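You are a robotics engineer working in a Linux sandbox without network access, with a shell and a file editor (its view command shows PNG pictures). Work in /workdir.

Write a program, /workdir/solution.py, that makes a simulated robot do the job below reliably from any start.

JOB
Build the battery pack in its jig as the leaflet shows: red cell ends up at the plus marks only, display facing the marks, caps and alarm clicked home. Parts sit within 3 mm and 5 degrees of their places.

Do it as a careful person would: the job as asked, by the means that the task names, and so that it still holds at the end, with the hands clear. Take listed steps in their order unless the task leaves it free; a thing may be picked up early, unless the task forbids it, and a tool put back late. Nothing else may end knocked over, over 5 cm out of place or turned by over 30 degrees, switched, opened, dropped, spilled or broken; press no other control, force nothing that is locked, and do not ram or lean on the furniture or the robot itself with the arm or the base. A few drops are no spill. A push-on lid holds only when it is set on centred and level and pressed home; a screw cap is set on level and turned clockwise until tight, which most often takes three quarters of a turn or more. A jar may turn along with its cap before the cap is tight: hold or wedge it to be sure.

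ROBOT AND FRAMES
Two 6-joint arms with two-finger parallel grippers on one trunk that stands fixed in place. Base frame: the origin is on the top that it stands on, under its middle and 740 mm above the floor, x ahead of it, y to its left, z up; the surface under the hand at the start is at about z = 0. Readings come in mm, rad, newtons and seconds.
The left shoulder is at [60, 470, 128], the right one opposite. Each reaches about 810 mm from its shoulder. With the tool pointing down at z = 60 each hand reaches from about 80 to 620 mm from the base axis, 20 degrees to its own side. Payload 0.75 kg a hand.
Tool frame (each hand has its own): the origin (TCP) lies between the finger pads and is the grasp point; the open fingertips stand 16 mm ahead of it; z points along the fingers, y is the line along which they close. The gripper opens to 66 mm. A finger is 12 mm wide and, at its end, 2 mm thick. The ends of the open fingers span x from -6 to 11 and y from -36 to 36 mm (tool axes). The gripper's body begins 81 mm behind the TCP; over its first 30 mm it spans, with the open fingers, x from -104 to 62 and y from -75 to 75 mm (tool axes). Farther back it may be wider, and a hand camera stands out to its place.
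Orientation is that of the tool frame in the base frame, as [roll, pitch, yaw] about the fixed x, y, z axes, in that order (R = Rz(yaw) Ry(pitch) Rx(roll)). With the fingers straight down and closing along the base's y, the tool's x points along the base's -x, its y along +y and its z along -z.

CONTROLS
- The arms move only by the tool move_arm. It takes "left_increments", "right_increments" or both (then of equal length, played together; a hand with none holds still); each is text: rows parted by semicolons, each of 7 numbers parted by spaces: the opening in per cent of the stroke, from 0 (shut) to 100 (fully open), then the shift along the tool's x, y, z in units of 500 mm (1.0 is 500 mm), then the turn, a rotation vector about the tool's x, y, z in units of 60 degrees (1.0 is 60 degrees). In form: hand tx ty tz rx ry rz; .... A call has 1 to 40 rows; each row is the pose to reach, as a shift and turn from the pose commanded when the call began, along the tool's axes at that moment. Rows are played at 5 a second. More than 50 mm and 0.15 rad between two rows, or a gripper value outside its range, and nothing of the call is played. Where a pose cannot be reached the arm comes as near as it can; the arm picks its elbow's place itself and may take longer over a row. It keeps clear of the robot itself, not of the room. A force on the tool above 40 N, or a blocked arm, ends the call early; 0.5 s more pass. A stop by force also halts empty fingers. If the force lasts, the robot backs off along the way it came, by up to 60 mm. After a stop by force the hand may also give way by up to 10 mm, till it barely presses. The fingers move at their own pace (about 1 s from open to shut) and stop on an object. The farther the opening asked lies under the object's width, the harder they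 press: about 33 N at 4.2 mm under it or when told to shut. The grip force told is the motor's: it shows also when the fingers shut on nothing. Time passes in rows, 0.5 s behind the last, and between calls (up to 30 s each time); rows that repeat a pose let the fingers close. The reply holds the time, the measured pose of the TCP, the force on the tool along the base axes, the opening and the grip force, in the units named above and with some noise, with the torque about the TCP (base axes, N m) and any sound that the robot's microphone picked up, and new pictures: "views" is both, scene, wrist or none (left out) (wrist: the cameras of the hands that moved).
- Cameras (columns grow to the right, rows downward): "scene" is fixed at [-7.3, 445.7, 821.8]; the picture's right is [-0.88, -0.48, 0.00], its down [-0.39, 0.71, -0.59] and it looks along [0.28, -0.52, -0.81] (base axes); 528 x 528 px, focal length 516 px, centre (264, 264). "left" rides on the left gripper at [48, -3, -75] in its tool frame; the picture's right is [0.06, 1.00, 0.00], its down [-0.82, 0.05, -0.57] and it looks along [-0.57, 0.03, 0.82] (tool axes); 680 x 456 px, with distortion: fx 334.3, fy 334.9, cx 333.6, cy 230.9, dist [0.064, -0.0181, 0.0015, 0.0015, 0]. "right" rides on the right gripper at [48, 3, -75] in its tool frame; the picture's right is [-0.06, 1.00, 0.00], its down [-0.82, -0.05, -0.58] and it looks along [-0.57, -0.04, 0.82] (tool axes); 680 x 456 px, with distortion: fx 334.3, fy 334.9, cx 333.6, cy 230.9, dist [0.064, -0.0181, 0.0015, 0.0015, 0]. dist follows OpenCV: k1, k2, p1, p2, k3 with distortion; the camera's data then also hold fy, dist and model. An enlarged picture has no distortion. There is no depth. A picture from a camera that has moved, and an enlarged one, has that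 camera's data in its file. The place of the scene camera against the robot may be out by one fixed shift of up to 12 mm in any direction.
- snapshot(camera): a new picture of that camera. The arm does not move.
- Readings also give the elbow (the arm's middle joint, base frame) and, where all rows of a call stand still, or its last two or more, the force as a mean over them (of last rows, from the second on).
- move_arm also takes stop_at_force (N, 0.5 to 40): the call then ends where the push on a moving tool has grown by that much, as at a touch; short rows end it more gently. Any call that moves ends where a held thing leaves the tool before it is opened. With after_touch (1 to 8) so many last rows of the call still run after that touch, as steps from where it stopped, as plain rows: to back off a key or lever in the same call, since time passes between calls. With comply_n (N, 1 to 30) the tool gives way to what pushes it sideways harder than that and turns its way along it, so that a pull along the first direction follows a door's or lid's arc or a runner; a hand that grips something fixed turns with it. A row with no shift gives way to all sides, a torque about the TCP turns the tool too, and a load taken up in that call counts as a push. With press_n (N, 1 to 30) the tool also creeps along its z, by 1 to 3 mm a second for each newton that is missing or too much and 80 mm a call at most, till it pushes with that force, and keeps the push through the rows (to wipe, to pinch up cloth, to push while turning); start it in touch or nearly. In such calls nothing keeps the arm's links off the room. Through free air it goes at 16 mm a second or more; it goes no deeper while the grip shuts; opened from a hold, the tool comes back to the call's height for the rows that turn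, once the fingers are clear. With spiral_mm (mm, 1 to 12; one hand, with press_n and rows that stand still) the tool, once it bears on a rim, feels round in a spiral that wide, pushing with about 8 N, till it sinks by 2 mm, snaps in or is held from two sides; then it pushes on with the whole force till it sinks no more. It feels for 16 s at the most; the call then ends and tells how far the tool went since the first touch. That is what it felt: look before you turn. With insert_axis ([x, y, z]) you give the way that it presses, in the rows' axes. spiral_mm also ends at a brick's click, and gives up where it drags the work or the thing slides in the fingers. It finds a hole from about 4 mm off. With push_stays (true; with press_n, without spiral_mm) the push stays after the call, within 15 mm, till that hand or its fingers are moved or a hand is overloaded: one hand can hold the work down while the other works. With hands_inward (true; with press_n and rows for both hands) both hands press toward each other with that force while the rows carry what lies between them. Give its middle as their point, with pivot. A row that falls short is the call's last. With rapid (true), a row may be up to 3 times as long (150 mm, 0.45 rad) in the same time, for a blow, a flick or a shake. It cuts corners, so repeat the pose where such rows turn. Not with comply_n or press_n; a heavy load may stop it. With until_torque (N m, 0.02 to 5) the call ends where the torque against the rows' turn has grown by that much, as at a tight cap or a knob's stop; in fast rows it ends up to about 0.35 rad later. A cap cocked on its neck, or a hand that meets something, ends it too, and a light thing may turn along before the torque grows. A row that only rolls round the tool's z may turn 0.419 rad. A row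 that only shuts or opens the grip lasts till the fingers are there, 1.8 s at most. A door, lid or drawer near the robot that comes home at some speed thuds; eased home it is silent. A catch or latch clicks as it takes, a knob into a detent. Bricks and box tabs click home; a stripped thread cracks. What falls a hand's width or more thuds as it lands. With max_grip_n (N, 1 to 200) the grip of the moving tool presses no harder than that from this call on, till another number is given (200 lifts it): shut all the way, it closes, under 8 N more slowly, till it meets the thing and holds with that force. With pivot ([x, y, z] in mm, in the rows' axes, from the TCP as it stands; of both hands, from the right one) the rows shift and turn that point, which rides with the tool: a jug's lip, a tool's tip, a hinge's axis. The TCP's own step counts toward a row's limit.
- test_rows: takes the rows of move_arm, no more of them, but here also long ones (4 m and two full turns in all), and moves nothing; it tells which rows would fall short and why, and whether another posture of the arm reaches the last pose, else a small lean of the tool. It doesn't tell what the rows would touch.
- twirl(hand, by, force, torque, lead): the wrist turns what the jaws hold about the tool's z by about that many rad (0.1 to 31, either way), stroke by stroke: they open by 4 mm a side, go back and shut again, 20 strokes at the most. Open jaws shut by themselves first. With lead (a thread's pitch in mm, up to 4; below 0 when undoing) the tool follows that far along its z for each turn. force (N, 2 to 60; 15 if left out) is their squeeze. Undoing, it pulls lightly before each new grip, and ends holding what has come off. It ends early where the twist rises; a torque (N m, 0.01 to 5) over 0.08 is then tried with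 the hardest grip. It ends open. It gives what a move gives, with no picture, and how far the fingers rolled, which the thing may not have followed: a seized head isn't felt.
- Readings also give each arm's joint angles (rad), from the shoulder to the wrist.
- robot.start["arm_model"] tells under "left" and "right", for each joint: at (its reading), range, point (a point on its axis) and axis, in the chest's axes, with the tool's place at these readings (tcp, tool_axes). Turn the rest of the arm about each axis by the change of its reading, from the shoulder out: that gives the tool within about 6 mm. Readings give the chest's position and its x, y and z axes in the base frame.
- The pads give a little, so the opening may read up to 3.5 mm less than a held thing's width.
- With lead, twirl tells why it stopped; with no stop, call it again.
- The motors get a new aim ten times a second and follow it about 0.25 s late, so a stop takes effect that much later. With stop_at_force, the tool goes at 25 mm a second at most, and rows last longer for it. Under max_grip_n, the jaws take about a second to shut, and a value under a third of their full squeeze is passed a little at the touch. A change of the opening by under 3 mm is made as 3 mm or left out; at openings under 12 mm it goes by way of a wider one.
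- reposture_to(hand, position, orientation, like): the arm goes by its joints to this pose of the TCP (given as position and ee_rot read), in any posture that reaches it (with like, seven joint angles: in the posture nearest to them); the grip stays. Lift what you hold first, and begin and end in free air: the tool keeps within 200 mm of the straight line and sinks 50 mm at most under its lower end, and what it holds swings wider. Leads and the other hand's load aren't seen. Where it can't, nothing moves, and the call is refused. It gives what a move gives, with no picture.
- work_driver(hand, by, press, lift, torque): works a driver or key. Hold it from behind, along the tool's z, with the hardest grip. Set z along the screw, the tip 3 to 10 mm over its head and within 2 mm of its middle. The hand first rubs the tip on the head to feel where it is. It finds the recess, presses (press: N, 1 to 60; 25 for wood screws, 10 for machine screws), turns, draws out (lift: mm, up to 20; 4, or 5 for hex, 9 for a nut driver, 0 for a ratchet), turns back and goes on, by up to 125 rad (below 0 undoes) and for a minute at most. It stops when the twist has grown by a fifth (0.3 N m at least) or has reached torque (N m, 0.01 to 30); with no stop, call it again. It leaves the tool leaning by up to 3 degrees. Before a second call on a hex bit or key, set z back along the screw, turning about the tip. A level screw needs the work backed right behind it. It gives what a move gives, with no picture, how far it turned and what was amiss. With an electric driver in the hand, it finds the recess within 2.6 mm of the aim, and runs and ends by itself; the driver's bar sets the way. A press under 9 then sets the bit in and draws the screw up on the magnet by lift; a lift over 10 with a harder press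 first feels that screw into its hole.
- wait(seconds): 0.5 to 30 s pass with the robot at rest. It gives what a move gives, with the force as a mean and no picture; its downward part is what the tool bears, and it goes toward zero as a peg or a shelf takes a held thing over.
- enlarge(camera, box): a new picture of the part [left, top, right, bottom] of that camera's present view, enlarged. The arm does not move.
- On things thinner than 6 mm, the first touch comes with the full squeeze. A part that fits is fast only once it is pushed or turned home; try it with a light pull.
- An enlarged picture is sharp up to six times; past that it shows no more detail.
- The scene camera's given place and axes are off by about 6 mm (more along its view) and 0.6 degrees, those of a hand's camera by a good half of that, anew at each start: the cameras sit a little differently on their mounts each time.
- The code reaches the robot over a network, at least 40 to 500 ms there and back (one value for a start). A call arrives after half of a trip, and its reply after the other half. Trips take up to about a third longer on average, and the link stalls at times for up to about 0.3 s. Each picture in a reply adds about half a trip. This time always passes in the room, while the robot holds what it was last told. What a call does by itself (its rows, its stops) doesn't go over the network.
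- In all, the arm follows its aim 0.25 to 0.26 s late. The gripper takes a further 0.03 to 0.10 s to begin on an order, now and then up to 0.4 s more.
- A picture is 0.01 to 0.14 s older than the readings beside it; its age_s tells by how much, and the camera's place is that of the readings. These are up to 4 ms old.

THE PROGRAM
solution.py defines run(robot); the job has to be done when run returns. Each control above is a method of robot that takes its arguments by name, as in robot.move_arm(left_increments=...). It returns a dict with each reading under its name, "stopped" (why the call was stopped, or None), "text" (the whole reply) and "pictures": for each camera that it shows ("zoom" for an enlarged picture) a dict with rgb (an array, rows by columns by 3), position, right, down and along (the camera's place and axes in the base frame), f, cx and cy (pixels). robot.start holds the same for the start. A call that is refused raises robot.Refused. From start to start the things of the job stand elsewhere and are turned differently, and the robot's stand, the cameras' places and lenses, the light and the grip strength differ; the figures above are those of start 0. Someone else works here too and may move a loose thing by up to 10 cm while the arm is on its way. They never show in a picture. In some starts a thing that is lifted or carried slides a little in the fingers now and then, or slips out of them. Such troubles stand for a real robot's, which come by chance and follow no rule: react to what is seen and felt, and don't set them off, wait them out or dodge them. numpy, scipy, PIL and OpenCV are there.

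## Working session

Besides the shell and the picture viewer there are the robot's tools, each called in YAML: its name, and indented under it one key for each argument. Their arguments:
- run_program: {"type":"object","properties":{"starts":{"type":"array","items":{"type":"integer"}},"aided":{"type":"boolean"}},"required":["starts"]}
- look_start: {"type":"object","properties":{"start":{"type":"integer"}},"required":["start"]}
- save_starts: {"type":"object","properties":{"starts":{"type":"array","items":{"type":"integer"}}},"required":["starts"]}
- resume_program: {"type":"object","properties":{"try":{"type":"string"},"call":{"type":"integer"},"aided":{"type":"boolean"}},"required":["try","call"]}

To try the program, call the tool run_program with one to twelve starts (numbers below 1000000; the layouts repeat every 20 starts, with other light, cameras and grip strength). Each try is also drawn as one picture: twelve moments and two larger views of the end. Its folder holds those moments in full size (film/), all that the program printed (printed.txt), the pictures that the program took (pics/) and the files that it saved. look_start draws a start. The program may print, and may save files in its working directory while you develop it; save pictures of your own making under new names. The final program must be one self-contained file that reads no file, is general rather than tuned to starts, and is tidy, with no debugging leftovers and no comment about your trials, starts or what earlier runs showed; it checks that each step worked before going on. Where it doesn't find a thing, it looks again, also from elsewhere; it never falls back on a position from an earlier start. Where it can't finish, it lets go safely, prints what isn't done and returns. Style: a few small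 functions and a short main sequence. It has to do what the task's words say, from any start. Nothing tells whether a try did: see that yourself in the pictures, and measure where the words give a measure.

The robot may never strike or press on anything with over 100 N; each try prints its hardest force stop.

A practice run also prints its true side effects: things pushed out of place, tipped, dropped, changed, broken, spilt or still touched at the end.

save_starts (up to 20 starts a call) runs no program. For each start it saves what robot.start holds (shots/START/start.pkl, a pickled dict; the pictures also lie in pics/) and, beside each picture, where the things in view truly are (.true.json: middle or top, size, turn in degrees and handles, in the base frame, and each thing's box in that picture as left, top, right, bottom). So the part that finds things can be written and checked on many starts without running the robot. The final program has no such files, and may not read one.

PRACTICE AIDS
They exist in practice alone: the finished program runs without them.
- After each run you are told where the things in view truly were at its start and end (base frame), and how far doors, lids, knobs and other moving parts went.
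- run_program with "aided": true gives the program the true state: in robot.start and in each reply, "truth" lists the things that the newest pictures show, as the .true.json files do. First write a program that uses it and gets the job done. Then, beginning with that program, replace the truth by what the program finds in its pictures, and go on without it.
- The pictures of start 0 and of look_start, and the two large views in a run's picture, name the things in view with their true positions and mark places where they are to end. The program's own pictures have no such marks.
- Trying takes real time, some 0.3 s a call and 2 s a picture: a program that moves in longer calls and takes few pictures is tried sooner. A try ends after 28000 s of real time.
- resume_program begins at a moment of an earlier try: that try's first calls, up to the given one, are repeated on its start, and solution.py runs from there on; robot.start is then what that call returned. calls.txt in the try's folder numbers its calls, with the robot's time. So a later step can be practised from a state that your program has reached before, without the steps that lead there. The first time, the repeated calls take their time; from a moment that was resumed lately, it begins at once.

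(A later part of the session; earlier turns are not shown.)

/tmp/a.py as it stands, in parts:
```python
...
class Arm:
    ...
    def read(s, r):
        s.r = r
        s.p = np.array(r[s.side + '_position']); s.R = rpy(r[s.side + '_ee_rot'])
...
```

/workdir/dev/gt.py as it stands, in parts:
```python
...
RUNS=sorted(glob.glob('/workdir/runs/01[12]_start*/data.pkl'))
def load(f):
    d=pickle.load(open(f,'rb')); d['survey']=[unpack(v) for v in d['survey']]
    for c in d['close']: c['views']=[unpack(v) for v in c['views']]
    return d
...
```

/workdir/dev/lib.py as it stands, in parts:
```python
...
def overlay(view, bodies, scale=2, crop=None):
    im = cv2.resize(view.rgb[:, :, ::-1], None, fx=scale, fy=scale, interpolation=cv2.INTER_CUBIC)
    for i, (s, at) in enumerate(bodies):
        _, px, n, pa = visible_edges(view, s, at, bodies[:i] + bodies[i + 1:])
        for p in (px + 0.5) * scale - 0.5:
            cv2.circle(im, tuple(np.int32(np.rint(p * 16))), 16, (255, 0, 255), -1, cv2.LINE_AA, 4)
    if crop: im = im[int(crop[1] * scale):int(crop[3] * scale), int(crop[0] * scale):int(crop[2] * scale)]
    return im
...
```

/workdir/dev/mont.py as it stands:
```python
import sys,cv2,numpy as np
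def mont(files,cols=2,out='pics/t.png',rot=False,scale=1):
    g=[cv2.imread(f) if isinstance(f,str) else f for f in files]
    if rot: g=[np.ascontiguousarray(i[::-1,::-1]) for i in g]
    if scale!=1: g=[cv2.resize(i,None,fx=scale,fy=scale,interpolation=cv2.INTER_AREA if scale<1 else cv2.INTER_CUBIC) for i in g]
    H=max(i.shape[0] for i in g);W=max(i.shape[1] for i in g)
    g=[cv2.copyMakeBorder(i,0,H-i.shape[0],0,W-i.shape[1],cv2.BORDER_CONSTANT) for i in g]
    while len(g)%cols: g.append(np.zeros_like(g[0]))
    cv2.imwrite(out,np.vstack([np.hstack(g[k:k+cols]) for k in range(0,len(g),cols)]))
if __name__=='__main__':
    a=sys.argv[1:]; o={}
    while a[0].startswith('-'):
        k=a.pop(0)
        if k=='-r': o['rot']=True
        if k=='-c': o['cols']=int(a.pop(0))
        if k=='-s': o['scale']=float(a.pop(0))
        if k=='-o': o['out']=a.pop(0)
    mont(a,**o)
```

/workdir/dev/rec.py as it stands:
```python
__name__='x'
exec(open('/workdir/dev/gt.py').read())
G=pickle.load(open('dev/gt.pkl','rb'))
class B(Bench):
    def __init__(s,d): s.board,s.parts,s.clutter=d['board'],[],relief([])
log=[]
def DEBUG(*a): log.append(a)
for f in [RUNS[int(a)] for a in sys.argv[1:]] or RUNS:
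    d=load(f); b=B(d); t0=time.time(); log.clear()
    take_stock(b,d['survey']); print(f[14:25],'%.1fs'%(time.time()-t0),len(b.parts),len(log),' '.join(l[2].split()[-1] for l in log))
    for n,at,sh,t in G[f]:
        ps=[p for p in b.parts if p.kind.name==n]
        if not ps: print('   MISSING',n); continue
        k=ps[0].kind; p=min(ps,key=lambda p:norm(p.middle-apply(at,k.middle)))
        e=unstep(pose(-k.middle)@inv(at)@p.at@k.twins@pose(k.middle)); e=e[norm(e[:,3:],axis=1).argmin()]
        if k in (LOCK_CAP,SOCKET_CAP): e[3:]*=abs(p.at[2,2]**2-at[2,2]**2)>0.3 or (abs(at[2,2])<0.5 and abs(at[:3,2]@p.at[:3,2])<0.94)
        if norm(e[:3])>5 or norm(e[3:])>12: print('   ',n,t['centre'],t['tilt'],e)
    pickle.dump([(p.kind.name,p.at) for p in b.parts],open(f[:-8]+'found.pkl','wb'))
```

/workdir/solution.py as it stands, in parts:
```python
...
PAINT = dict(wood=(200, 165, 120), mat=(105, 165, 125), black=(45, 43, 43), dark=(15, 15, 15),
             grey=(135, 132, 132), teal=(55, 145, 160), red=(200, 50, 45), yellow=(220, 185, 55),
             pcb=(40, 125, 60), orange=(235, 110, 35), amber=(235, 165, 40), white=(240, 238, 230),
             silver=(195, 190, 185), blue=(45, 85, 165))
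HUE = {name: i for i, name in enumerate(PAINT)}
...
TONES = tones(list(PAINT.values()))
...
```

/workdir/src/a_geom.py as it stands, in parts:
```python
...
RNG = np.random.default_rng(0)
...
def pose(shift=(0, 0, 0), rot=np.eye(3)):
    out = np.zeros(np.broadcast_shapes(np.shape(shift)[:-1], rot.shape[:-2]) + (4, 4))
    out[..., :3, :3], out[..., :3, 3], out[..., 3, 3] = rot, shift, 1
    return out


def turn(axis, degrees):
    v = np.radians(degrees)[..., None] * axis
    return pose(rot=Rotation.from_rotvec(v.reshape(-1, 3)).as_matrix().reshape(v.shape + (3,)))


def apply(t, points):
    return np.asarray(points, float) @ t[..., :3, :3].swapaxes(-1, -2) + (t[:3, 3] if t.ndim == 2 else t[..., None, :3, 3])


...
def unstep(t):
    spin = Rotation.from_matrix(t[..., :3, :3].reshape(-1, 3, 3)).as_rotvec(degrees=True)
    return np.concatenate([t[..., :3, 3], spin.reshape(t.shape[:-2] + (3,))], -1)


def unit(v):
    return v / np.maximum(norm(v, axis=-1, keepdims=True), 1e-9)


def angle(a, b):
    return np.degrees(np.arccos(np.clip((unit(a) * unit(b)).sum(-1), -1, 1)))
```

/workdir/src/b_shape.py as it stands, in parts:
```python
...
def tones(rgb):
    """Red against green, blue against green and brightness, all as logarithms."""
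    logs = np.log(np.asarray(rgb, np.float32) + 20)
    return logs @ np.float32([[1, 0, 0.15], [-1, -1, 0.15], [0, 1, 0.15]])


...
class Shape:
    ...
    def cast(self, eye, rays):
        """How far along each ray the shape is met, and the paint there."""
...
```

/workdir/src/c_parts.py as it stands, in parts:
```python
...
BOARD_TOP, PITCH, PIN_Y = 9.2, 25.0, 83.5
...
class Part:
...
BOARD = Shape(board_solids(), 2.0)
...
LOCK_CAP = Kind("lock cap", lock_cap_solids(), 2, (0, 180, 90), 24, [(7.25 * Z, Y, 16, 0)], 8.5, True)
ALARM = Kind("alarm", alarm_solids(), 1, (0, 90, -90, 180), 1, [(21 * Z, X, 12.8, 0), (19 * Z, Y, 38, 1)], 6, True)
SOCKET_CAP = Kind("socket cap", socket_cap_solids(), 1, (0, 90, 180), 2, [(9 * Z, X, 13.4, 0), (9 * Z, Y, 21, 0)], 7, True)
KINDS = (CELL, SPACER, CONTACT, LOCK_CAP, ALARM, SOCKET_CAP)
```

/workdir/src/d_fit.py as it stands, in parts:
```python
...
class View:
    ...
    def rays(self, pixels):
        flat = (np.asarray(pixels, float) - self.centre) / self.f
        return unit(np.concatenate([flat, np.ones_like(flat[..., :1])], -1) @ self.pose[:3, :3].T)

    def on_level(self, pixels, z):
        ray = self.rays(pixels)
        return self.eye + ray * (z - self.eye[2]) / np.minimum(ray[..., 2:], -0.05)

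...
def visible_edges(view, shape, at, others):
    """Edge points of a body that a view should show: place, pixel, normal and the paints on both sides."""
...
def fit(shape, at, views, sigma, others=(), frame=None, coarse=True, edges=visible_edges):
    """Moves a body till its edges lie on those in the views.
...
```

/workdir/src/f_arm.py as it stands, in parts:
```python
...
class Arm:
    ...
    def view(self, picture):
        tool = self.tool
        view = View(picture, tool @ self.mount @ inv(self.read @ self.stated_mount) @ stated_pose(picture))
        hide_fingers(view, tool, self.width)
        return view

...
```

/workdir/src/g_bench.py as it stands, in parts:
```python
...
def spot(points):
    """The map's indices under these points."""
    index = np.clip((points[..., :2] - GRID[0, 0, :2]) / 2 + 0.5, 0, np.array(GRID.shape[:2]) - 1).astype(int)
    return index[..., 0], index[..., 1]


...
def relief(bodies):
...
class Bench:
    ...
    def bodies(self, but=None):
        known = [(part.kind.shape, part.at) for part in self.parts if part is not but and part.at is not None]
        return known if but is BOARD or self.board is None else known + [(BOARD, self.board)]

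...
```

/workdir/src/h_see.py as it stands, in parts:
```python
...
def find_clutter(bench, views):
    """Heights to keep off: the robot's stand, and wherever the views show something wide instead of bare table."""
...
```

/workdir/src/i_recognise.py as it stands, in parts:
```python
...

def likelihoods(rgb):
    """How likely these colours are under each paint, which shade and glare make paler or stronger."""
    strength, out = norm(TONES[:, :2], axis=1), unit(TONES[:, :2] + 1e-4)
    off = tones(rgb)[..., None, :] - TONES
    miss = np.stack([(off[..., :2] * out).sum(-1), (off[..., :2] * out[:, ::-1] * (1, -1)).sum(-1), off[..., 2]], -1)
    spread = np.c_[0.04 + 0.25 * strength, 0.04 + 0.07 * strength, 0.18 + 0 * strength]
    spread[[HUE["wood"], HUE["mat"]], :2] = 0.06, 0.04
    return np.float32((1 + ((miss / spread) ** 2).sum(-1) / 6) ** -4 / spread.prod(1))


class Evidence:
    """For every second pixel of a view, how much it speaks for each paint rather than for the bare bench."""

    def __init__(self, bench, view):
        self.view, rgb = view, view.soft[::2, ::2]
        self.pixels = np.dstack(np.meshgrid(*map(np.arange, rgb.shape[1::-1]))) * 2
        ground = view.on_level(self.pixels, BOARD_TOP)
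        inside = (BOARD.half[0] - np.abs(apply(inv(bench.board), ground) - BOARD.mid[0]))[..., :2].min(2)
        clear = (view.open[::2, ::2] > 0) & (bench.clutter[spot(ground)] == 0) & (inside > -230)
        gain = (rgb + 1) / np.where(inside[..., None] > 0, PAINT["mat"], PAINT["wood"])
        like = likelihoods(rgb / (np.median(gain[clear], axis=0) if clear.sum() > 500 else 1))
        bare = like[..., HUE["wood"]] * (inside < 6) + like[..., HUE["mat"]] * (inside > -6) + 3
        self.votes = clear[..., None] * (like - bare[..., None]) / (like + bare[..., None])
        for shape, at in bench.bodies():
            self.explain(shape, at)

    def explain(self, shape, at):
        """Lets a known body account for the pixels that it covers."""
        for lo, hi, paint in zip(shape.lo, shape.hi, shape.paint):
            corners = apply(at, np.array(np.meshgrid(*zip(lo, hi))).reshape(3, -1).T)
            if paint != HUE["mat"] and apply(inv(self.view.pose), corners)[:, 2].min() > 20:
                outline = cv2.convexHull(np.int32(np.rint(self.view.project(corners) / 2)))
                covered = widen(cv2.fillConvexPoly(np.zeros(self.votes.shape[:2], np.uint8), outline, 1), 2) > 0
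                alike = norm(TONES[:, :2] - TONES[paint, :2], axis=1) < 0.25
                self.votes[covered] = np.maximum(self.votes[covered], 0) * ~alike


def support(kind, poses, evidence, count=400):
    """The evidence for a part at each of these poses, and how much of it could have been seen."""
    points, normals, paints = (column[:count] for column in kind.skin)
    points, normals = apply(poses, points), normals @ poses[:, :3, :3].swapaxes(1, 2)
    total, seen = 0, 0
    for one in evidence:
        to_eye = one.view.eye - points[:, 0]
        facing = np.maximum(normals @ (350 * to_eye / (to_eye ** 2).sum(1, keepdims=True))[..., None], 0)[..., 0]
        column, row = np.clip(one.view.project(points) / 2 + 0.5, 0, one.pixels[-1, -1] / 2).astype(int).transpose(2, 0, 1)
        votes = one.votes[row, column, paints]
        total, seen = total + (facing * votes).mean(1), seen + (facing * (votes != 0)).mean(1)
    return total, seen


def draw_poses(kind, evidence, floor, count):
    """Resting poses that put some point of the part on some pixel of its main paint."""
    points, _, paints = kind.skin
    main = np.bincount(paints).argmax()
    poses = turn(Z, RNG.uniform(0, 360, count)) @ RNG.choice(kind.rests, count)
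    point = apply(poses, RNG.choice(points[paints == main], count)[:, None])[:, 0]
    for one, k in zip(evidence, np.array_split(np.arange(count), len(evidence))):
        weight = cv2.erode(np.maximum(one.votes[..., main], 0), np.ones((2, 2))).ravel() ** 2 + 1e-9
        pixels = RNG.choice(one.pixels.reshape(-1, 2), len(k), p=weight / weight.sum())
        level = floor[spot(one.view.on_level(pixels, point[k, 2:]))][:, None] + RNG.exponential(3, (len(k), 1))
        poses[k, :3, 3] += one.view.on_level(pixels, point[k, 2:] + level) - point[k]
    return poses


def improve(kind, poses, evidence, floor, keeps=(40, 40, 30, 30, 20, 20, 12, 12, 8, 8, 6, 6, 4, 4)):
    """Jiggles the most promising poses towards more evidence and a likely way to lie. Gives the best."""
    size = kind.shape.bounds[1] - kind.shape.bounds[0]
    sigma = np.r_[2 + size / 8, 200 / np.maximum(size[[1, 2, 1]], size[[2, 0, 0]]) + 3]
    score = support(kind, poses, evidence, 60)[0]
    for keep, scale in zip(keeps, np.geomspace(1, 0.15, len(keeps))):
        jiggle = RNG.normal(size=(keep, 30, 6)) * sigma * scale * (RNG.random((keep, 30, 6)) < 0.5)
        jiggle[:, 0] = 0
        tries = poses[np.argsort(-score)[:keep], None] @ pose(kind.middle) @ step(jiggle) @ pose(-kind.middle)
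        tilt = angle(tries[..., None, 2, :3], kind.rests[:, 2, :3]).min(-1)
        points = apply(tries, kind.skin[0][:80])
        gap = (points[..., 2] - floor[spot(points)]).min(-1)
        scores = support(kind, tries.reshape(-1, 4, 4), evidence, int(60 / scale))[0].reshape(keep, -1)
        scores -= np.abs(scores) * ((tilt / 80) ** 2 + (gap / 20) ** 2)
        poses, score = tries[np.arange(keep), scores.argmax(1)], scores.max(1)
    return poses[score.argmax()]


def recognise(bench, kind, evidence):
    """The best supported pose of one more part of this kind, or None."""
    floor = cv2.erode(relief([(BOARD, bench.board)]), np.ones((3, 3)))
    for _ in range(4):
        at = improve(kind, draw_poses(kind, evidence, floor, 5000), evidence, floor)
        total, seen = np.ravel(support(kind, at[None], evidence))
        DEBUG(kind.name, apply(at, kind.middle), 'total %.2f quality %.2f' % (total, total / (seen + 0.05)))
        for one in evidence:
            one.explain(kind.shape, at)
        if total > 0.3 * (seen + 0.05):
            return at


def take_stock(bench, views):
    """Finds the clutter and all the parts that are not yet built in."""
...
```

View /workdir/pics/t.png

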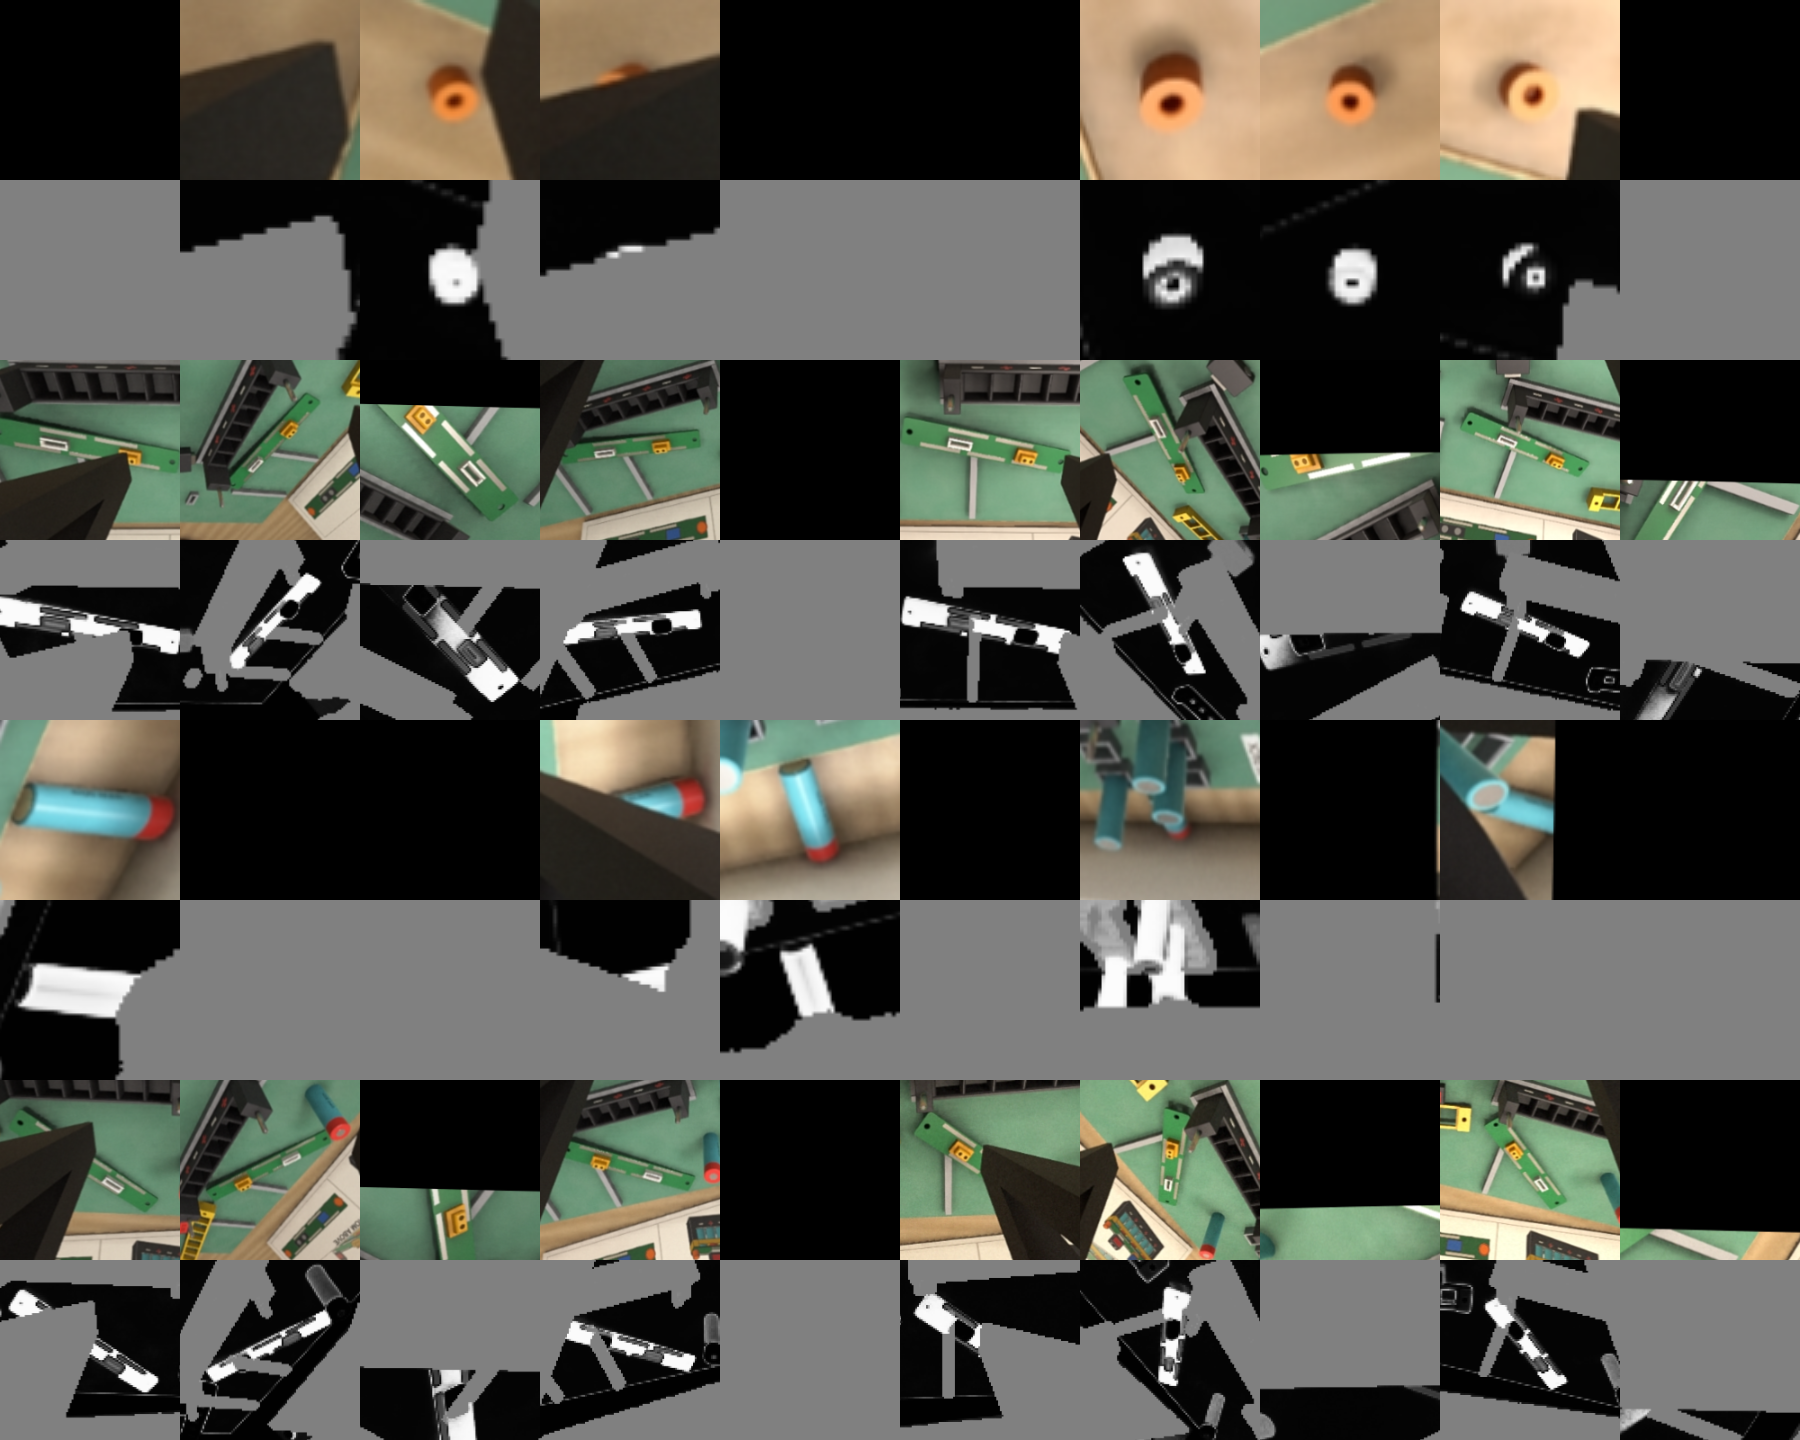

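```bash
cd /workdir && python - <<'E'
s=open('/workdir/src/i_recognise.py').read()
a=s.index('def likelihoods'); b=s.index('    def explain')
s=s[:a]+'''def likelihoods(rgb):
    """How likely these colours are under each paint, plain or in glare."""
    paints = np.array(list(PAINT.values()))
    tone, like = tones(rgb)[..., None, :], 0
    for share, typical in ((1, TONES), (0.5, tones(np.minimum(1.15 * paints + 40, 255)))):
        strength, out, off = norm(typical[:, :2], axis=1), unit(typical[:, :2] + 1e-4), tone - typical
        miss = np.stack([(off[..., :2] * out).sum(-1), (off[..., :2] * out[:, ::-1] * (1, -1)).sum(-1), off[..., 2]], -1)
        spread = np.c_[0.04 + 0.2 * strength, 0.04 + 0.07 * strength, 0.17 + 0 * strength]
        spread[[HUE["wood"], HUE["mat"]], :2] = 0.055, 0.04
        like = like + share * np.float32((1 + ((miss / spread) ** 2).sum(-1) / 6) ** -4 / spread.prod(1))
    return like


class Evidence:
    """For every second pixel of a view, how much it speaks for each paint rather than for the bare bench."""

    def __init__(self, bench, view):
        self.view, rgb = view, view.soft[::2, ::2]
        self.pixels = np.dstack(np.meshgrid(*map(np.arange, rgb.shape[1::-1]))) * 2
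        ground = view.on_level(self.pixels, BOARD_TOP)
        inside = (BOARD.half[0] - np.abs(apply(inv(bench.board), ground) - BOARD.mid[0]))[..., :2].min(2)
        weight = view.open[::2, ::2] * (inside > -230) * np.where(bench.clutter[spot(ground)] > 0, 0.2, 1)
        gain = ((rgb + 1) / np.where(inside[..., None] > 0, PAINT["mat"], PAINT["wood"]))[weight == 1]
        like = likelihoods(rgb / (np.median(gain, axis=0) if len(gain) > 500 else 1))
        bare = (like[..., HUE["wood"]] * (inside < 6) + like[..., HUE["mat"]] * (inside > -6))[..., None]
        self.votes = np.float32(weight[..., None] * (like - bare - 3) / (like + bare + 12))
        for shape, at in bench.bodies():
            self.explain(shape, at)

'''+s[b:]
s=s.replace("(facing * (votes != 0))","(facing * np.abs(votes))").replace("np.ones((2, 2))).ravel() ** 2","np.ones((2, 2))).ravel() ** 4")
s=s.replace("floor = cv2.erode(relief([(BOARD, bench.board)]), np.ones((3, 3)))","floor = cv2.erode(np.maximum(relief([(BOARD, bench.board)]), bench.clutter - 70), np.ones((3, 3)))")
s=s.replace("scores -= np.abs(scores) * ((tilt / 80) ** 2 + (gap / 20) ** 2)","scores /= 1 + (scores > 0) * ((tilt / 80) ** 2 + (gap / 20) ** 2)")
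open('/workdir/src/i_recognise.py','w').write(s)
E
export OMP_NUM_THREADS=1 OPENBLAS_NUM_THREADS=1; (python dev/rec.py 0 1 2 3 4 5 > /tmp/a.txt &  python dev/rec.py 6 7 8 9 10 > /tmp/b.txt; wait); cat /tmp/a.txt /tmp/b.txt
```

```text
011_start2/ 9.7s 12 12 0.91 0.90 0.87 0.90 0.71 0.84 0.95 0.78 0.97 0.88 0.82 0.84
    lock cap [182.0, -213.0, 8.0] 88 [ -0.37   0.6    0.27 -88.35   5.4    0.74]
011_start4/ 10.4s 12 12 0.87 0.91 0.85 0.87 0.87 0.74 0.84 0.64 0.97 0.95 0.55 0.91
    cell [302.0, 286.0, 10.0] 90 [ 22.24  -3.41 -15.28  14.12  82.67  -3.83]
    cell [325.0, 207.0, 44.0] 180 [ 2.97 -1.69  0.56  4.95  8.65 -7.43]
    alarm [285.0, -215.0, 25.0] 0 [  0.02  -1.18   2.53 170.38  -2.77  -1.7 ]
012_start10 10.2s 12 12 0.92 0.93 0.92 0.91 0.89 0.70 0.93 0.63 0.93 0.92 0.88 0.90
    lock cap [171.0, -58.0, 7.0] 180 [82.83 31.24 -9.22 -0.   -0.    0.  ]
012_start13 11.2s 12 12 0.92 0.92 0.91 0.91 0.89 0.72 0.95 0.66 0.78 0.89 0.83 0.91
012_start21 10.8s 12 12 0.91 0.88 0.91 0.81 0.84 0.69 0.93 0.65 0.85 0.91 0.83 0.90
012_start3/ 10.5s 12 12 0.91 0.88 0.92 0.91 0.81 0.88 0.89 0.55 0.92 0.90 0.83 0.94
    spacer [347.0, -228.0, 21.0] 20 [ -1.77  -0.11  -2.37  -2.32 -21.48   0.9 ]
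012_start32 9.7s 12 12 0.85 0.90 0.84 0.89 0.68 0.81 0.93 0.69 0.88 0.80 0.82 0.87
    alarm [315.0, -199.0, 16.0] 90 [  2.32   0.97  -0.09   2.18   0.97 -18.15]
012_start39 10.5s 12 12 0.93 0.90 0.91 0.91 0.77 0.84 0.89 0.57 0.95 0.85 0.85 0.89
    alarm [307.0, -228.0, 16.0] 90 [  0.79  -1.68  -0.2    8.23   8.14 -12.  ]
012_start47 10.3s 12 12 0.93 0.89 0.91 0.91 0.90 0.68 0.94 0.65 0.88 0.90 0.79 0.94
    contact board [423.0, -137.0, 27.0] 0 [ 1.21 -0.67 -5.35  0.77  1.6   0.53]
    alarm [274.0, -181.0, 16.0] 90 [  0.12  -1.    -0.98  -0.73   2.87 -14.02]
012_start54 11.2s 12 12 0.92 0.92 0.91 0.91 0.84 0.63 0.91 0.71 0.92 0.90 0.57 0.90
    spacer [186.0, -30.0, 15.0] 10 [4.9  3.77 0.47 1.29 2.44 2.17]
012_start69 11.1s 12 12 0.92 0.89 0.91 0.92 0.74 0.89 0.84 0.67 0.95 0.89 0.76 0.84
    contact board [385.0, -24.0, 23.0] 3 [ 1.82  0.54 -5.87  1.45  5.87  0.39]
    alarm [316.0, -247.0, 16.0] 90 [-1.72 -2.36 -1.5   3.83 11.59 -9.62]
```

```bash
cd /workdir && cat > dev/rec3.py <<'E'
__name__='x'
exec(open('/workdir/dev/gt.py').read())
G=pickle.load(open('dev/gt.pkl','rb')); KK={k.name:k for k in KINDS}
class B(Bench):
    def __init__(s,d): s.board,s.parts,s.clutter=d['board'],[],relief([])
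for r in sys.argv[1:]:
    f=RUNS[int(r)]; d=load(f); b=B(d); take_stock(b,d['survey']); parts=b.parts; b.parts=[]
    ev=[Evidence(b,v) for v in d['survey']]
    for n,at,sh,t in G[f]: print('true',n,t['centre'],np.ravel(support(KK[n],at[None],ev)))
    mont([overlay(v,[(p.kind.shape,p.at) for p in parts],1) for v in d['survey']],cols=3,scale=0.9,out='pics/t%s.png'%r)
E
python dev/rec3.py 1 2
```

```text
cell [279.77 122.5   44.73] total 0.99 quality 0.89
cell [419.97  70.26  42.61] total 1.01 quality 0.86
cell [442.75 154.77  43.21] total 0.78 quality 0.85
cell [277.99 165.91  45.34] total 0.53 quality 0.88
cell [341.64 212.22  42.53] total 0.46 quality 0.86
cell [313.88 274.7   35.47] total 0.30 quality 0.72
spacer [ 147.27 -138.87    9.45] total 0.53 quality 0.85
contact board [405.1  -58.18  24.42] total 0.98 quality 0.66
lock cap [ 264.31 -146.82   17.19] total 1.62 quality 0.96
lock cap [256.64 -77.51  17.29] total 1.36 quality 0.95
alarm [ 297.49 -212.69   26.05] total 0.28 quality 0.59
socket cap [ 147.11 -293.73    7.71] total 0.66 quality 0.90
true cell [302.0, 286.0, 10.0] [0.3  0.44]
true cell [265.0, 117.0, 44.0] [0.82 0.89]
true cell [427.0, 152.0, 44.0] [0.8  0.91]
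true cell [265.0, 162.0, 44.0] [0.52 0.56]
true cell [405.0, 67.0, 44.0] [1.   1.12]
true cell [325.0, 207.0, 44.0] [0.42 0.45]
true spacer [136.0, -144.0, 8.0] [0.47 0.52]
true contact board [392.0, -61.0, 25.0] [0.9  1.42]
true lock cap [244.0, -82.0, 16.0] [1.32 1.35]
true lock cap [252.0, -151.0, 16.0] [1.58 1.6 ]
true socket cap [137.0, -298.0, 7.0] [0.63 0.68]
true alarm [285.0, -215.0, 25.0] [0.33 0.64]
cell [327.52 128.95  43.77] total 1.06 quality 0.92
cell [266.68 128.07  45.35] total 1.05 quality 0.92
cell [326.42 174.07  43.69] total 0.90 quality 0.91
cell [265.88 173.15  45.03] total 0.63 quality 0.92
cell [324.32 216.11  43.67] total 0.42 quality 0.88
cell [205.93 227.18  44.87] total 0.38 quality 0.70
spacer [400.13 140.9   18.11] total 0.90 quality 0.93
contact board [350.6  -59.97  24.86] total 1.28 quality 0.64
lock cap [ 214.26 -130.27   17.61] total 1.05 quality 0.94
lock cap [359.58 -21.19  19.35] total 0.60 quality 0.92
alarm [ 250.37 -112.58   18.01] total 1.73 quality 0.87
socket cap [ 149.15 -167.53    7.71] total 0.87 quality 0.89
true cell [206.0, 217.0, 44.0] [0.32 0.44]
true cell [265.0, 117.0, 44.0] [0.9  0.93]
true cell [325.0, 162.0, 44.0] [0.81 0.85]
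true cell [265.0, 162.0, 44.0] [0.66 0.67]
true cell [325.0, 117.0, 44.0] [0.92 0.96]
true cell [325.0, 207.0, 44.0] [0.44 0.48]
true spacer [398.0, 130.0, 17.0] [0.85 0.91]
true contact board [347.0, -71.0, 26.0] [1.13 1.96]
true lock cap [171.0, -58.0, 7.0] [0.24 0.73]
true lock cap [210.0, -140.0, 16.0] [0.95 1.05]
true socket cap [145.0, -177.0, 7.0] [0.61 0.82]
true alarm [246.0, -123.0, 16.0] [1.53 1.96]
```

```bash
cd /workdir && python - <<'E'
s=open('/workdir/src/i_recognise.py').read()
s=s.replace('''                self.votes[covered] = np.maximum(self.votes[covered], 0) * ~alike
''','''                votes = self.votes[covered]
                self.votes[covered] = np.maximum(votes, 0) * ~alike * (votes[:, paint, None] < 0.2)
''')
open('/workdir/src/i_recognise.py','w').write(s)
E
cat > dev/rec4.py <<'E'
__name__='x'
exec(open('/workdir/dev/gt.py').read())
G=pickle.load(open('dev/gt.pkl','rb')); KK={k.name:k for k in KINDS}
class B(Bench):
    def __init__(s,d): s.board,s.parts,s.clutter=d['board'],[],relief([])
log=[]
def DEBUG(*a): log.append(a)
ims=[]
for f in [RUNS[int(a)] for a in sys.argv[2:]]:
    d=load(f); b=B(d); b.clutter=find_clutter(b,d['survey'])
    for c in d['close']:
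        n,at,sh,t=[g for g in G[f] if g[3]['centre']==c['t']['centre']][0]; k=KK[n]
        b.parts=[Part(KK[g[0]],g[1]) for g in G[f] if g[3] is not t]; t0=time.time()
        ev=[Evidence(b,v) for v in c['views']]; new=recognise(b,k,ev)
        if new is None: print(f[14:25],n,'NONE',log[-4:]); continue
        fits=[fit(k.shape,new,[v],[2,2,2,6,6,6],b.bodies(),pose(apply(new,k.middle))) for v in c['views']]
        e=unstep(pose(-k.middle)@inv(at)@new@k.twins@pose(k.middle)); e=e[norm(e[:,3:],axis=1).argmin()]
        print(f[14:25],n,t['tilt'],log[-1][2],e,'%.2f %.2f'%(fits[0][1],fits[1][1]),'%.1fs'%(time.time()-t0)) if norm(e[3:])>7 or norm(e[:3])>3 else None
        if k in (LOCK_CAP,SOCKET_CAP,ALARM): ims+=[cv2.resize(overlay(v,[(k.shape,ft[0])],1)[60:-60,150:-150],(190,168),interpolation=cv2.INTER_AREA) for v,ft in zip(c['views'],fits)]
mont(ims,cols=8,out=sys.argv[1])
E
export OMP_NUM_THREADS=1 OPENBLAS_NUM_THREADS=1; (python dev/rec4.py pics/t1.png 0 1 2 3 4 5 > /tmp/a.txt &  python dev/rec4.py pics/t2.png 6 7 8 9 10 > /tmp/b.txt; wait); cat /tmp/a.txt /tmp/b.txt
```

```text
011_start2/ lock cap 88 total 0.66 quality 0.78 [-0.76 -1.09 -0.57  9.64 -2.85  0.43] 0.68 0.65 0.8s
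011_start2/ socket cap 90 total 0.75 quality 0.82 [  -0.68   -0.36    0.9     9.53 -172.58    3.01] 0.54 0.63 0.8s
011_start2/ alarm 90 total 0.15 quality 0.46 [ 21.93 -10.57 -30.82  39.48 -18.24 -80.74] 0.13 0.00 0.8s
011_start2/ lock cap 0 total 0.67 quality 0.79 [  1.5   -0.33  -0.34 -60.68  63.25   0.26] 0.49 0.48 0.8s
011_start4/ socket cap 90 total 0.68 quality 0.78 [  0.49  -0.43   0.19 174.67   6.78  -0.  ] 0.66 0.70 0.8s
011_start4/ alarm 0 total 0.48 quality 0.70 [-1.17  0.99  1.01 -1.49  5.01  5.71] 0.70 0.70 0.8s
011_start4/ lock cap 0 total 0.77 quality 0.89 [ 1.07 -0.58 -0.1   0.2   0.92  7.49] 0.87 0.92 0.8s
011_start4/ lock cap 0 total 0.63 quality 0.87 [0.   0.58 0.25 5.67 1.57 6.19] 0.84 0.79 0.8s
011_start4/ cell 90 total 0.03 quality 0.38 [ 27.74  25.99  54.2  -86.3   11.15   5.05] 0.24 0.00 0.9s
012_start10 socket cap 90 total 0.77 quality 0.85 [ -0.11   0.23  -0.08 175.09  -5.96   3.35] 0.61 0.44 0.8s
012_start10 lock cap 0 total 0.78 quality 0.91 [-0.17 -0.78 -0.73  2.03 -6.14 -7.01] 0.89 0.90 0.8s
012_start10 alarm NONE [('alarm', array([ 237.55, -111.37,   44.6 ]), 'total 0.16 quality 0.29'), ('alarm', array([ 309.9 , -121.61,   16.51]), 'total 0.00 quality 0.05'), ('alarm', array([ 306.76, -112.67,   27.87]), 'total 0.00 quality 0.05'), ('alarm', array([285.99, -99.34,  16.1 ]), 'total 0.01 quality 0.16')]
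012_start13 alarm 90 total 0.67 quality 0.76 [  1.18  -1.9    4.9  -76.35 -10.74 -12.  ] 0.14 0.06 0.9s
012_start13 lock cap 0 total 0.73 quality 0.88 [ 0.74 -0.17  0.6  -2.12  0.73  7.18] 0.91 0.86 0.8s
012_start3/ socket cap 90 total 0.62 quality 0.74 [-0.47 -2.14 -0.82 87.16 -7.8  15.75] 0.43 0.37 0.9s
012_start3/ lock cap 0 total 0.59 quality 0.67 [ -1.84  -2.46   0.91  -3.27 -99.4    1.17] 0.52 0.48 0.7s
012_start32 socket cap 90 total 0.78 quality 0.88 [  -0.25   -0.41    0.13    3.96 -177.07   -3.3 ] 0.45 0.62 0.8s
012_start32 alarm 90 total 0.48 quality 0.61 [  1.53   5.52  -2.54 108.84  11.11  -2.67] 0.21 0.16 0.8s
012_start39 alarm 90 total 0.76 quality 0.84 [ 1.97  0.42  1.63 18.25  4.65 -9.58] 0.27 0.17 0.8s
012_start39 lock cap 0 total 0.78 quality 0.93 [ 0.09  0.   -0.25 -1.8   1.91 -6.77] 0.88 0.84 0.8s
012_start47 alarm 90 total 0.75 quality 0.80 [ 1.99  0.33  0.63  3.99 -2.59 -8.39] 0.47 0.44 0.9s
012_start54 socket cap 90 total 0.65 quality 0.70 [ -4.03   2.5    1.11   0.32  11.55 -24.24] 0.83 0.33 0.8s
012_start54 lock cap 0 total 0.31 quality 0.86 [-2.54  1.29  1.74 -1.98 -2.46 -0.38] 0.00 0.91 0.7s
012_start54 lock cap 0 total 0.57 quality 0.73 [-1.69  1.89  0.15  8.08  3.6   7.16] 0.91 0.90 0.8s
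012_start54 spacer 10 total 0.60 quality 0.87 [-0.14 -3.31  0.53  0.88  1.21 -0.36] 0.72 0.76 0.8s
012_start69 socket cap 90 total 0.79 quality 0.86 [ 0.31 -0.25 -0.03  3.38  8.04 -6.43] 0.76 0.81 0.8s
012_start69 alarm 90 total 0.81 quality 0.84 [  1.67   0.    -1.02   0.74  -1.16 -10.75] 0.59 0.49 0.8s
012_start69 lock cap 0 total 0.72 quality 0.85 [ -0.8   -0.    -0.33  63.01 -66.15  -4.64] 0.54 0.48 0.8s
```

View /workdir/pics/t1.png

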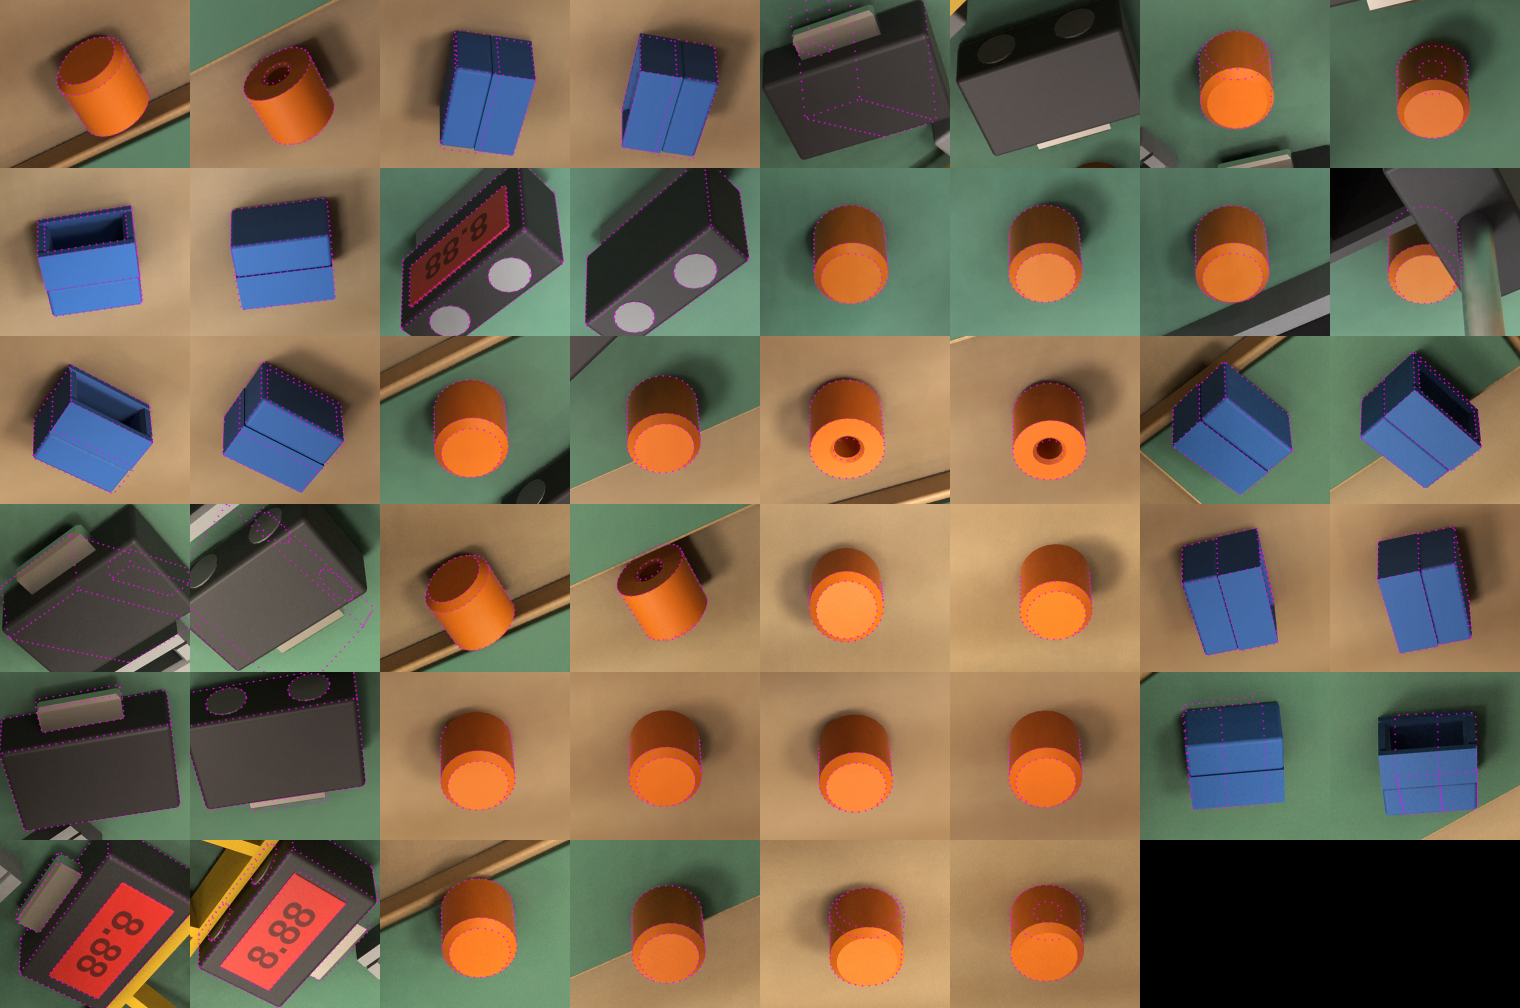

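```bash
cd /workdir && cat >> src/i_recognise.py <<'E'


def stray_edges(view, shape, at):
    """How much the picture shows of edges on a body's faces, where it should have none."""
    pixels = np.dstack(np.meshgrid(*map(np.arange, view.open.shape[::-1])))[::3, ::3]
    far, paint = shape.cast(apply(inv(at), view.eye), view.rays(pixels.reshape(-1, 2)) @ at[:3, :3])
    plain = np.uint8((far < np.inf) & (paint != HUE["dark"])).reshape(pixels.shape[:2]) & view.open[::3, ::3]
    size = view.f / norm(at[:3, 3] - view.eye) / 3
    for pixel in visible_edges(view, shape, at, ())[1]:
        cv2.circle(plain, np.int32(np.rint(pixel / 3)), int(1.2 * size + 0.5), 0, -1)
    slope = cv2.morphologyEx(tones(cv2.blur(view.soft, (3, 3))[::3, ::3])[..., 2], cv2.MORPH_GRADIENT, np.ones((2, 2)))
    return np.mean(slope[cv2.erode(plain, np.ones((3, 3))) > 0] > 0.06) if plain.sum() > 100 else 0.0


def best_way_up(kind, at, views, others):
    """Tries all the ways a part could lie near this pose on close views. Gives the best, and its merit."""
    middle = apply(at, kind.middle)
    flat = at[:3, np.abs(at[2, :3]).argmin()]
    yaws = turn(Z, np.degrees(np.arctan2(flat[1], flat[0])) + np.arange(0, 360, 30))
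    ways = [at]
    for way in (yaws[:, None] @ pose(rot=kind.rests[:, :3, :3])).reshape(-1, 4, 4):
        if all(norm(unstep(inv(way) @ old @ kind.twins)[:, 3:], axis=1).min() > 14 for old in ways):
            ways.append(pose(middle) @ way @ pose(-kind.middle))
    for sigma, some, keep in (([2.5, 2.5, 2.5, 5, 5, 9], views[:1], 6), ([2, 2, 2, 6, 6, 6], views, 1)):
        tried = []
        for way in ways:
            merit = 0
            for view in some:
                way, share, _ = fit(kind.shape, way, [view], sigma, others, pose(apply(way, kind.middle)))
                merit += (share - (stray_edges(view, kind.shape, way) if keep == 1 else 0)) / len(some)
                DEBUG('%.2f %.2f' % (share, stray_edges(view, kind.shape, way))) if keep == 1 else 0
            tried.append((merit, way))
        merits, ways = zip(*sorted(tried, key=lambda t: -t[0])[:keep])
    return ways[0], merits[0]
E
cat > dev/rec4.py <<'E'
__name__='x'
exec(open('/workdir/dev/gt.py').read())
G=pickle.load(open('dev/gt.pkl','rb')); KK={k.name:k for k in KINDS}
class B(Bench):
    def __init__(s,d): s.board,s.parts,s.clutter=d['board'],[],relief([])
log=[]
def DEBUG(*a): log.append(a[0])
ims=[]
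for f in [RUNS[int(a)] for a in sys.argv[2:]]:
    d=load(f); b=B(d); F=pickle.load(open(f[:-8]+'found.pkl','rb'))
    for c in d['close']:
        n,at,sh,t=[g for g in G[f] if g[3]['centre']==c['t']['centre']][0]; k=KK[n]
        if k not in (LOCK_CAP,SOCKET_CAP,ALARM) or (k is LOCK_CAP and t['tilt']==0 and RNG.random()<0.7): continue
        b.parts=[Part(KK[g[0]],g[1]) for g in G[f] if g[3] is not t]; t0=time.time(); log.clear()
        a0=min([a for m,a in F if m==n],key=lambda a:norm(a[:3,3]-at[:3,3]))
        if norm(a0[:3,3]-at[:3,3])>40: a0=at
        new,merit=best_way_up(k,a0,c['views'],b.bodies())
        L=np.array([l.split() for l in log],float).reshape(-1,2,2).mean(1); L=L[np.argsort(L[:,1]-L[:,0])]
        print(f[14:25],n,t['tilt'],'%.0f'%angle(new[:3,2],Z),'%.2f'%merit,L[:4].ravel(),'%.1fs'%(time.time()-t0))
        fits=[fit(k.shape,new,[v],[2,2,2,2,2,2],b.bodies(),pose(apply(new,k.middle))) for v in c['views']]
        ims+=[cv2.resize(overlay(v,[(k.shape,ft[0])],1)[60:-60,150:-150],(190,168),interpolation=cv2.INTER_AREA) for v,ft in zip(c['views'],fits)]
mont(ims,cols=8,out=sys.argv[1])
E
export OMP_NUM_THREADS=1 OPENBLAS_NUM_THREADS=1; (python dev/rec4.py pics/t1.png 0 1 2 3 4 5 > /tmp/a.txt &  python dev/rec4.py pics/t2.png 6 7 8 9 10 > /tmp/b.txt; wait); cat /tmp/a.txt /tmp/b.txt; python dev/mont.py -c 1 pics/t1.png pics/t2.png
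```

```text
011_start2/ lock cap 88 88 0.67 [0.67 0.   0.67 0.   0.52 0.03 0.23 0.03] 1.1s
011_start2/ socket cap 90 90 0.73 [0.73 0.   0.73 0.   0.52 0.04 0.36 0.1 ] 1.4s
011_start2/ alarm 90 88 0.52 [0.52 0.   0.52 0.   0.43 0.02 0.36 0.  ] 2.9s
011_start2/ lock cap 0 1 0.90 [0.9  0.   0.77 0.04 0.48 0.03 0.48 0.03] 1.1s
011_start4/ socket cap 90 91 0.68 [0.68 0.   0.68 0.11 0.59 0.06 0.61 0.1 ] 1.4s
011_start4/ alarm 0 1 0.63 [0.7  0.07 0.6  0.1  0.59 0.1  0.42 0.12] 3.0s
011_start4/ lock cap 0 0 0.89 [0.9  0.   0.77 0.06 0.48 0.03 0.48 0.03] 1.0s
012_start10 socket cap 90 90 0.72 [0.72 0.   0.72 0.   0.53 0.07 0.53 0.07] 1.4s
012_start10 lock cap 0 0 0.90 [0.9  0.   0.78 0.05 0.49 0.03 0.49 0.03] 1.1s
012_start10 alarm 90 89 0.60 [0.6  0.   0.44 0.   0.44 0.03 0.33 0.04] 3.0s
012_start10 lock cap 180 180 0.75 [0.75 0.   0.75 0.12 0.46 0.11 0.46 0.11] 1.0s
012_start13 socket cap 90 90 0.66 [0.66 0.   0.63 0.   0.51 0.06 0.42 0.11] 1.5s
012_start13 alarm 90 90 0.52 [0.52 0.   0.37 0.   0.38 0.02 0.28 0.04] 3.1s
012_start13 lock cap 87 87 0.69 [0.69 0.   0.69 0.   0.57 0.04 0.28 0.07] 1.1s
012_start13 lock cap 0 0 0.88 [0.88 0.01 0.71 0.06 0.35 0.03 0.35 0.04] 1.1s
012_start21 socket cap 90 90 0.71 [0.72 0.   0.54 0.03 0.39 0.06 0.41 0.11] 1.5s
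012_start21 alarm 90 90 0.64 [0.64 0.   0.5  0.03 0.42 0.   0.31 0.14] 3.1s
012_start3/ socket cap 90 89 0.73 [0.73 0.   0.73 0.   0.69 0.01 0.69 0.01] 1.6s
012_start3/ alarm 90 90 0.44 [0.56 0.12 0.56 0.12 0.54 0.16 0.47 0.15] 2.9s
012_start32 lock cap 0 0 0.84 [0.84 0.   0.73 0.05 0.45 0.03 0.45 0.03] 1.0s
012_start32 socket cap 90 89 0.70 [0.71 0.   0.71 0.   0.71 0.   0.53 0.07] 1.4s
012_start32 alarm 90 90 0.59 [0.6  0.01 0.59 0.01 0.42 0.03 0.41 0.01] 2.7s
012_start39 socket cap 90 90 0.68 [0.68 0.   0.52 0.06 0.51 0.06 0.42 0.09] 1.4s
012_start39 alarm 90 89 0.53 [0.54 0.01 0.54 0.01 0.43 0.04 0.4  0.01] 3.0s
012_start39 lock cap 0 0 0.86 [0.86 0.   0.75 0.03 0.48 0.03 0.47 0.02] 1.0s
012_start47 socket cap 90 89 0.63 [0.63 0.   0.63 0.   0.62 0.   0.51 0.07] 1.6s
012_start47 lock cap 0 180 0.69 [0.72 0.03 0.67 0.01 0.45 0.03 0.45 0.03] 1.1s
012_start47 alarm 90 90 0.46 [0.46 0.   0.45 0.   0.39 0.01 0.33 0.  ] 3.2s
012_start54 socket cap 90 89 0.72 [0.72 0.   0.36 0.1  0.28 0.07 0.34 0.15] 1.5s
012_start54 alarm 0 1 0.63 [0.7  0.07 0.6  0.1  0.42 0.12 0.39 0.17] 3.0s
012_start69 socket cap 90 90 0.80 [0.8  0.   0.8  0.   0.62 0.03 0.62 0.03] 1.5s
012_start69 alarm 90 89 0.54 [0.54 0.   0.54 0.   0.42 0.01 0.41 0.  ] 3.1s
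012_start69 lock cap 0 0 0.79 [0.79 0.   0.77 0.06 0.51 0.03 0.5  0.03] 1.0s
```

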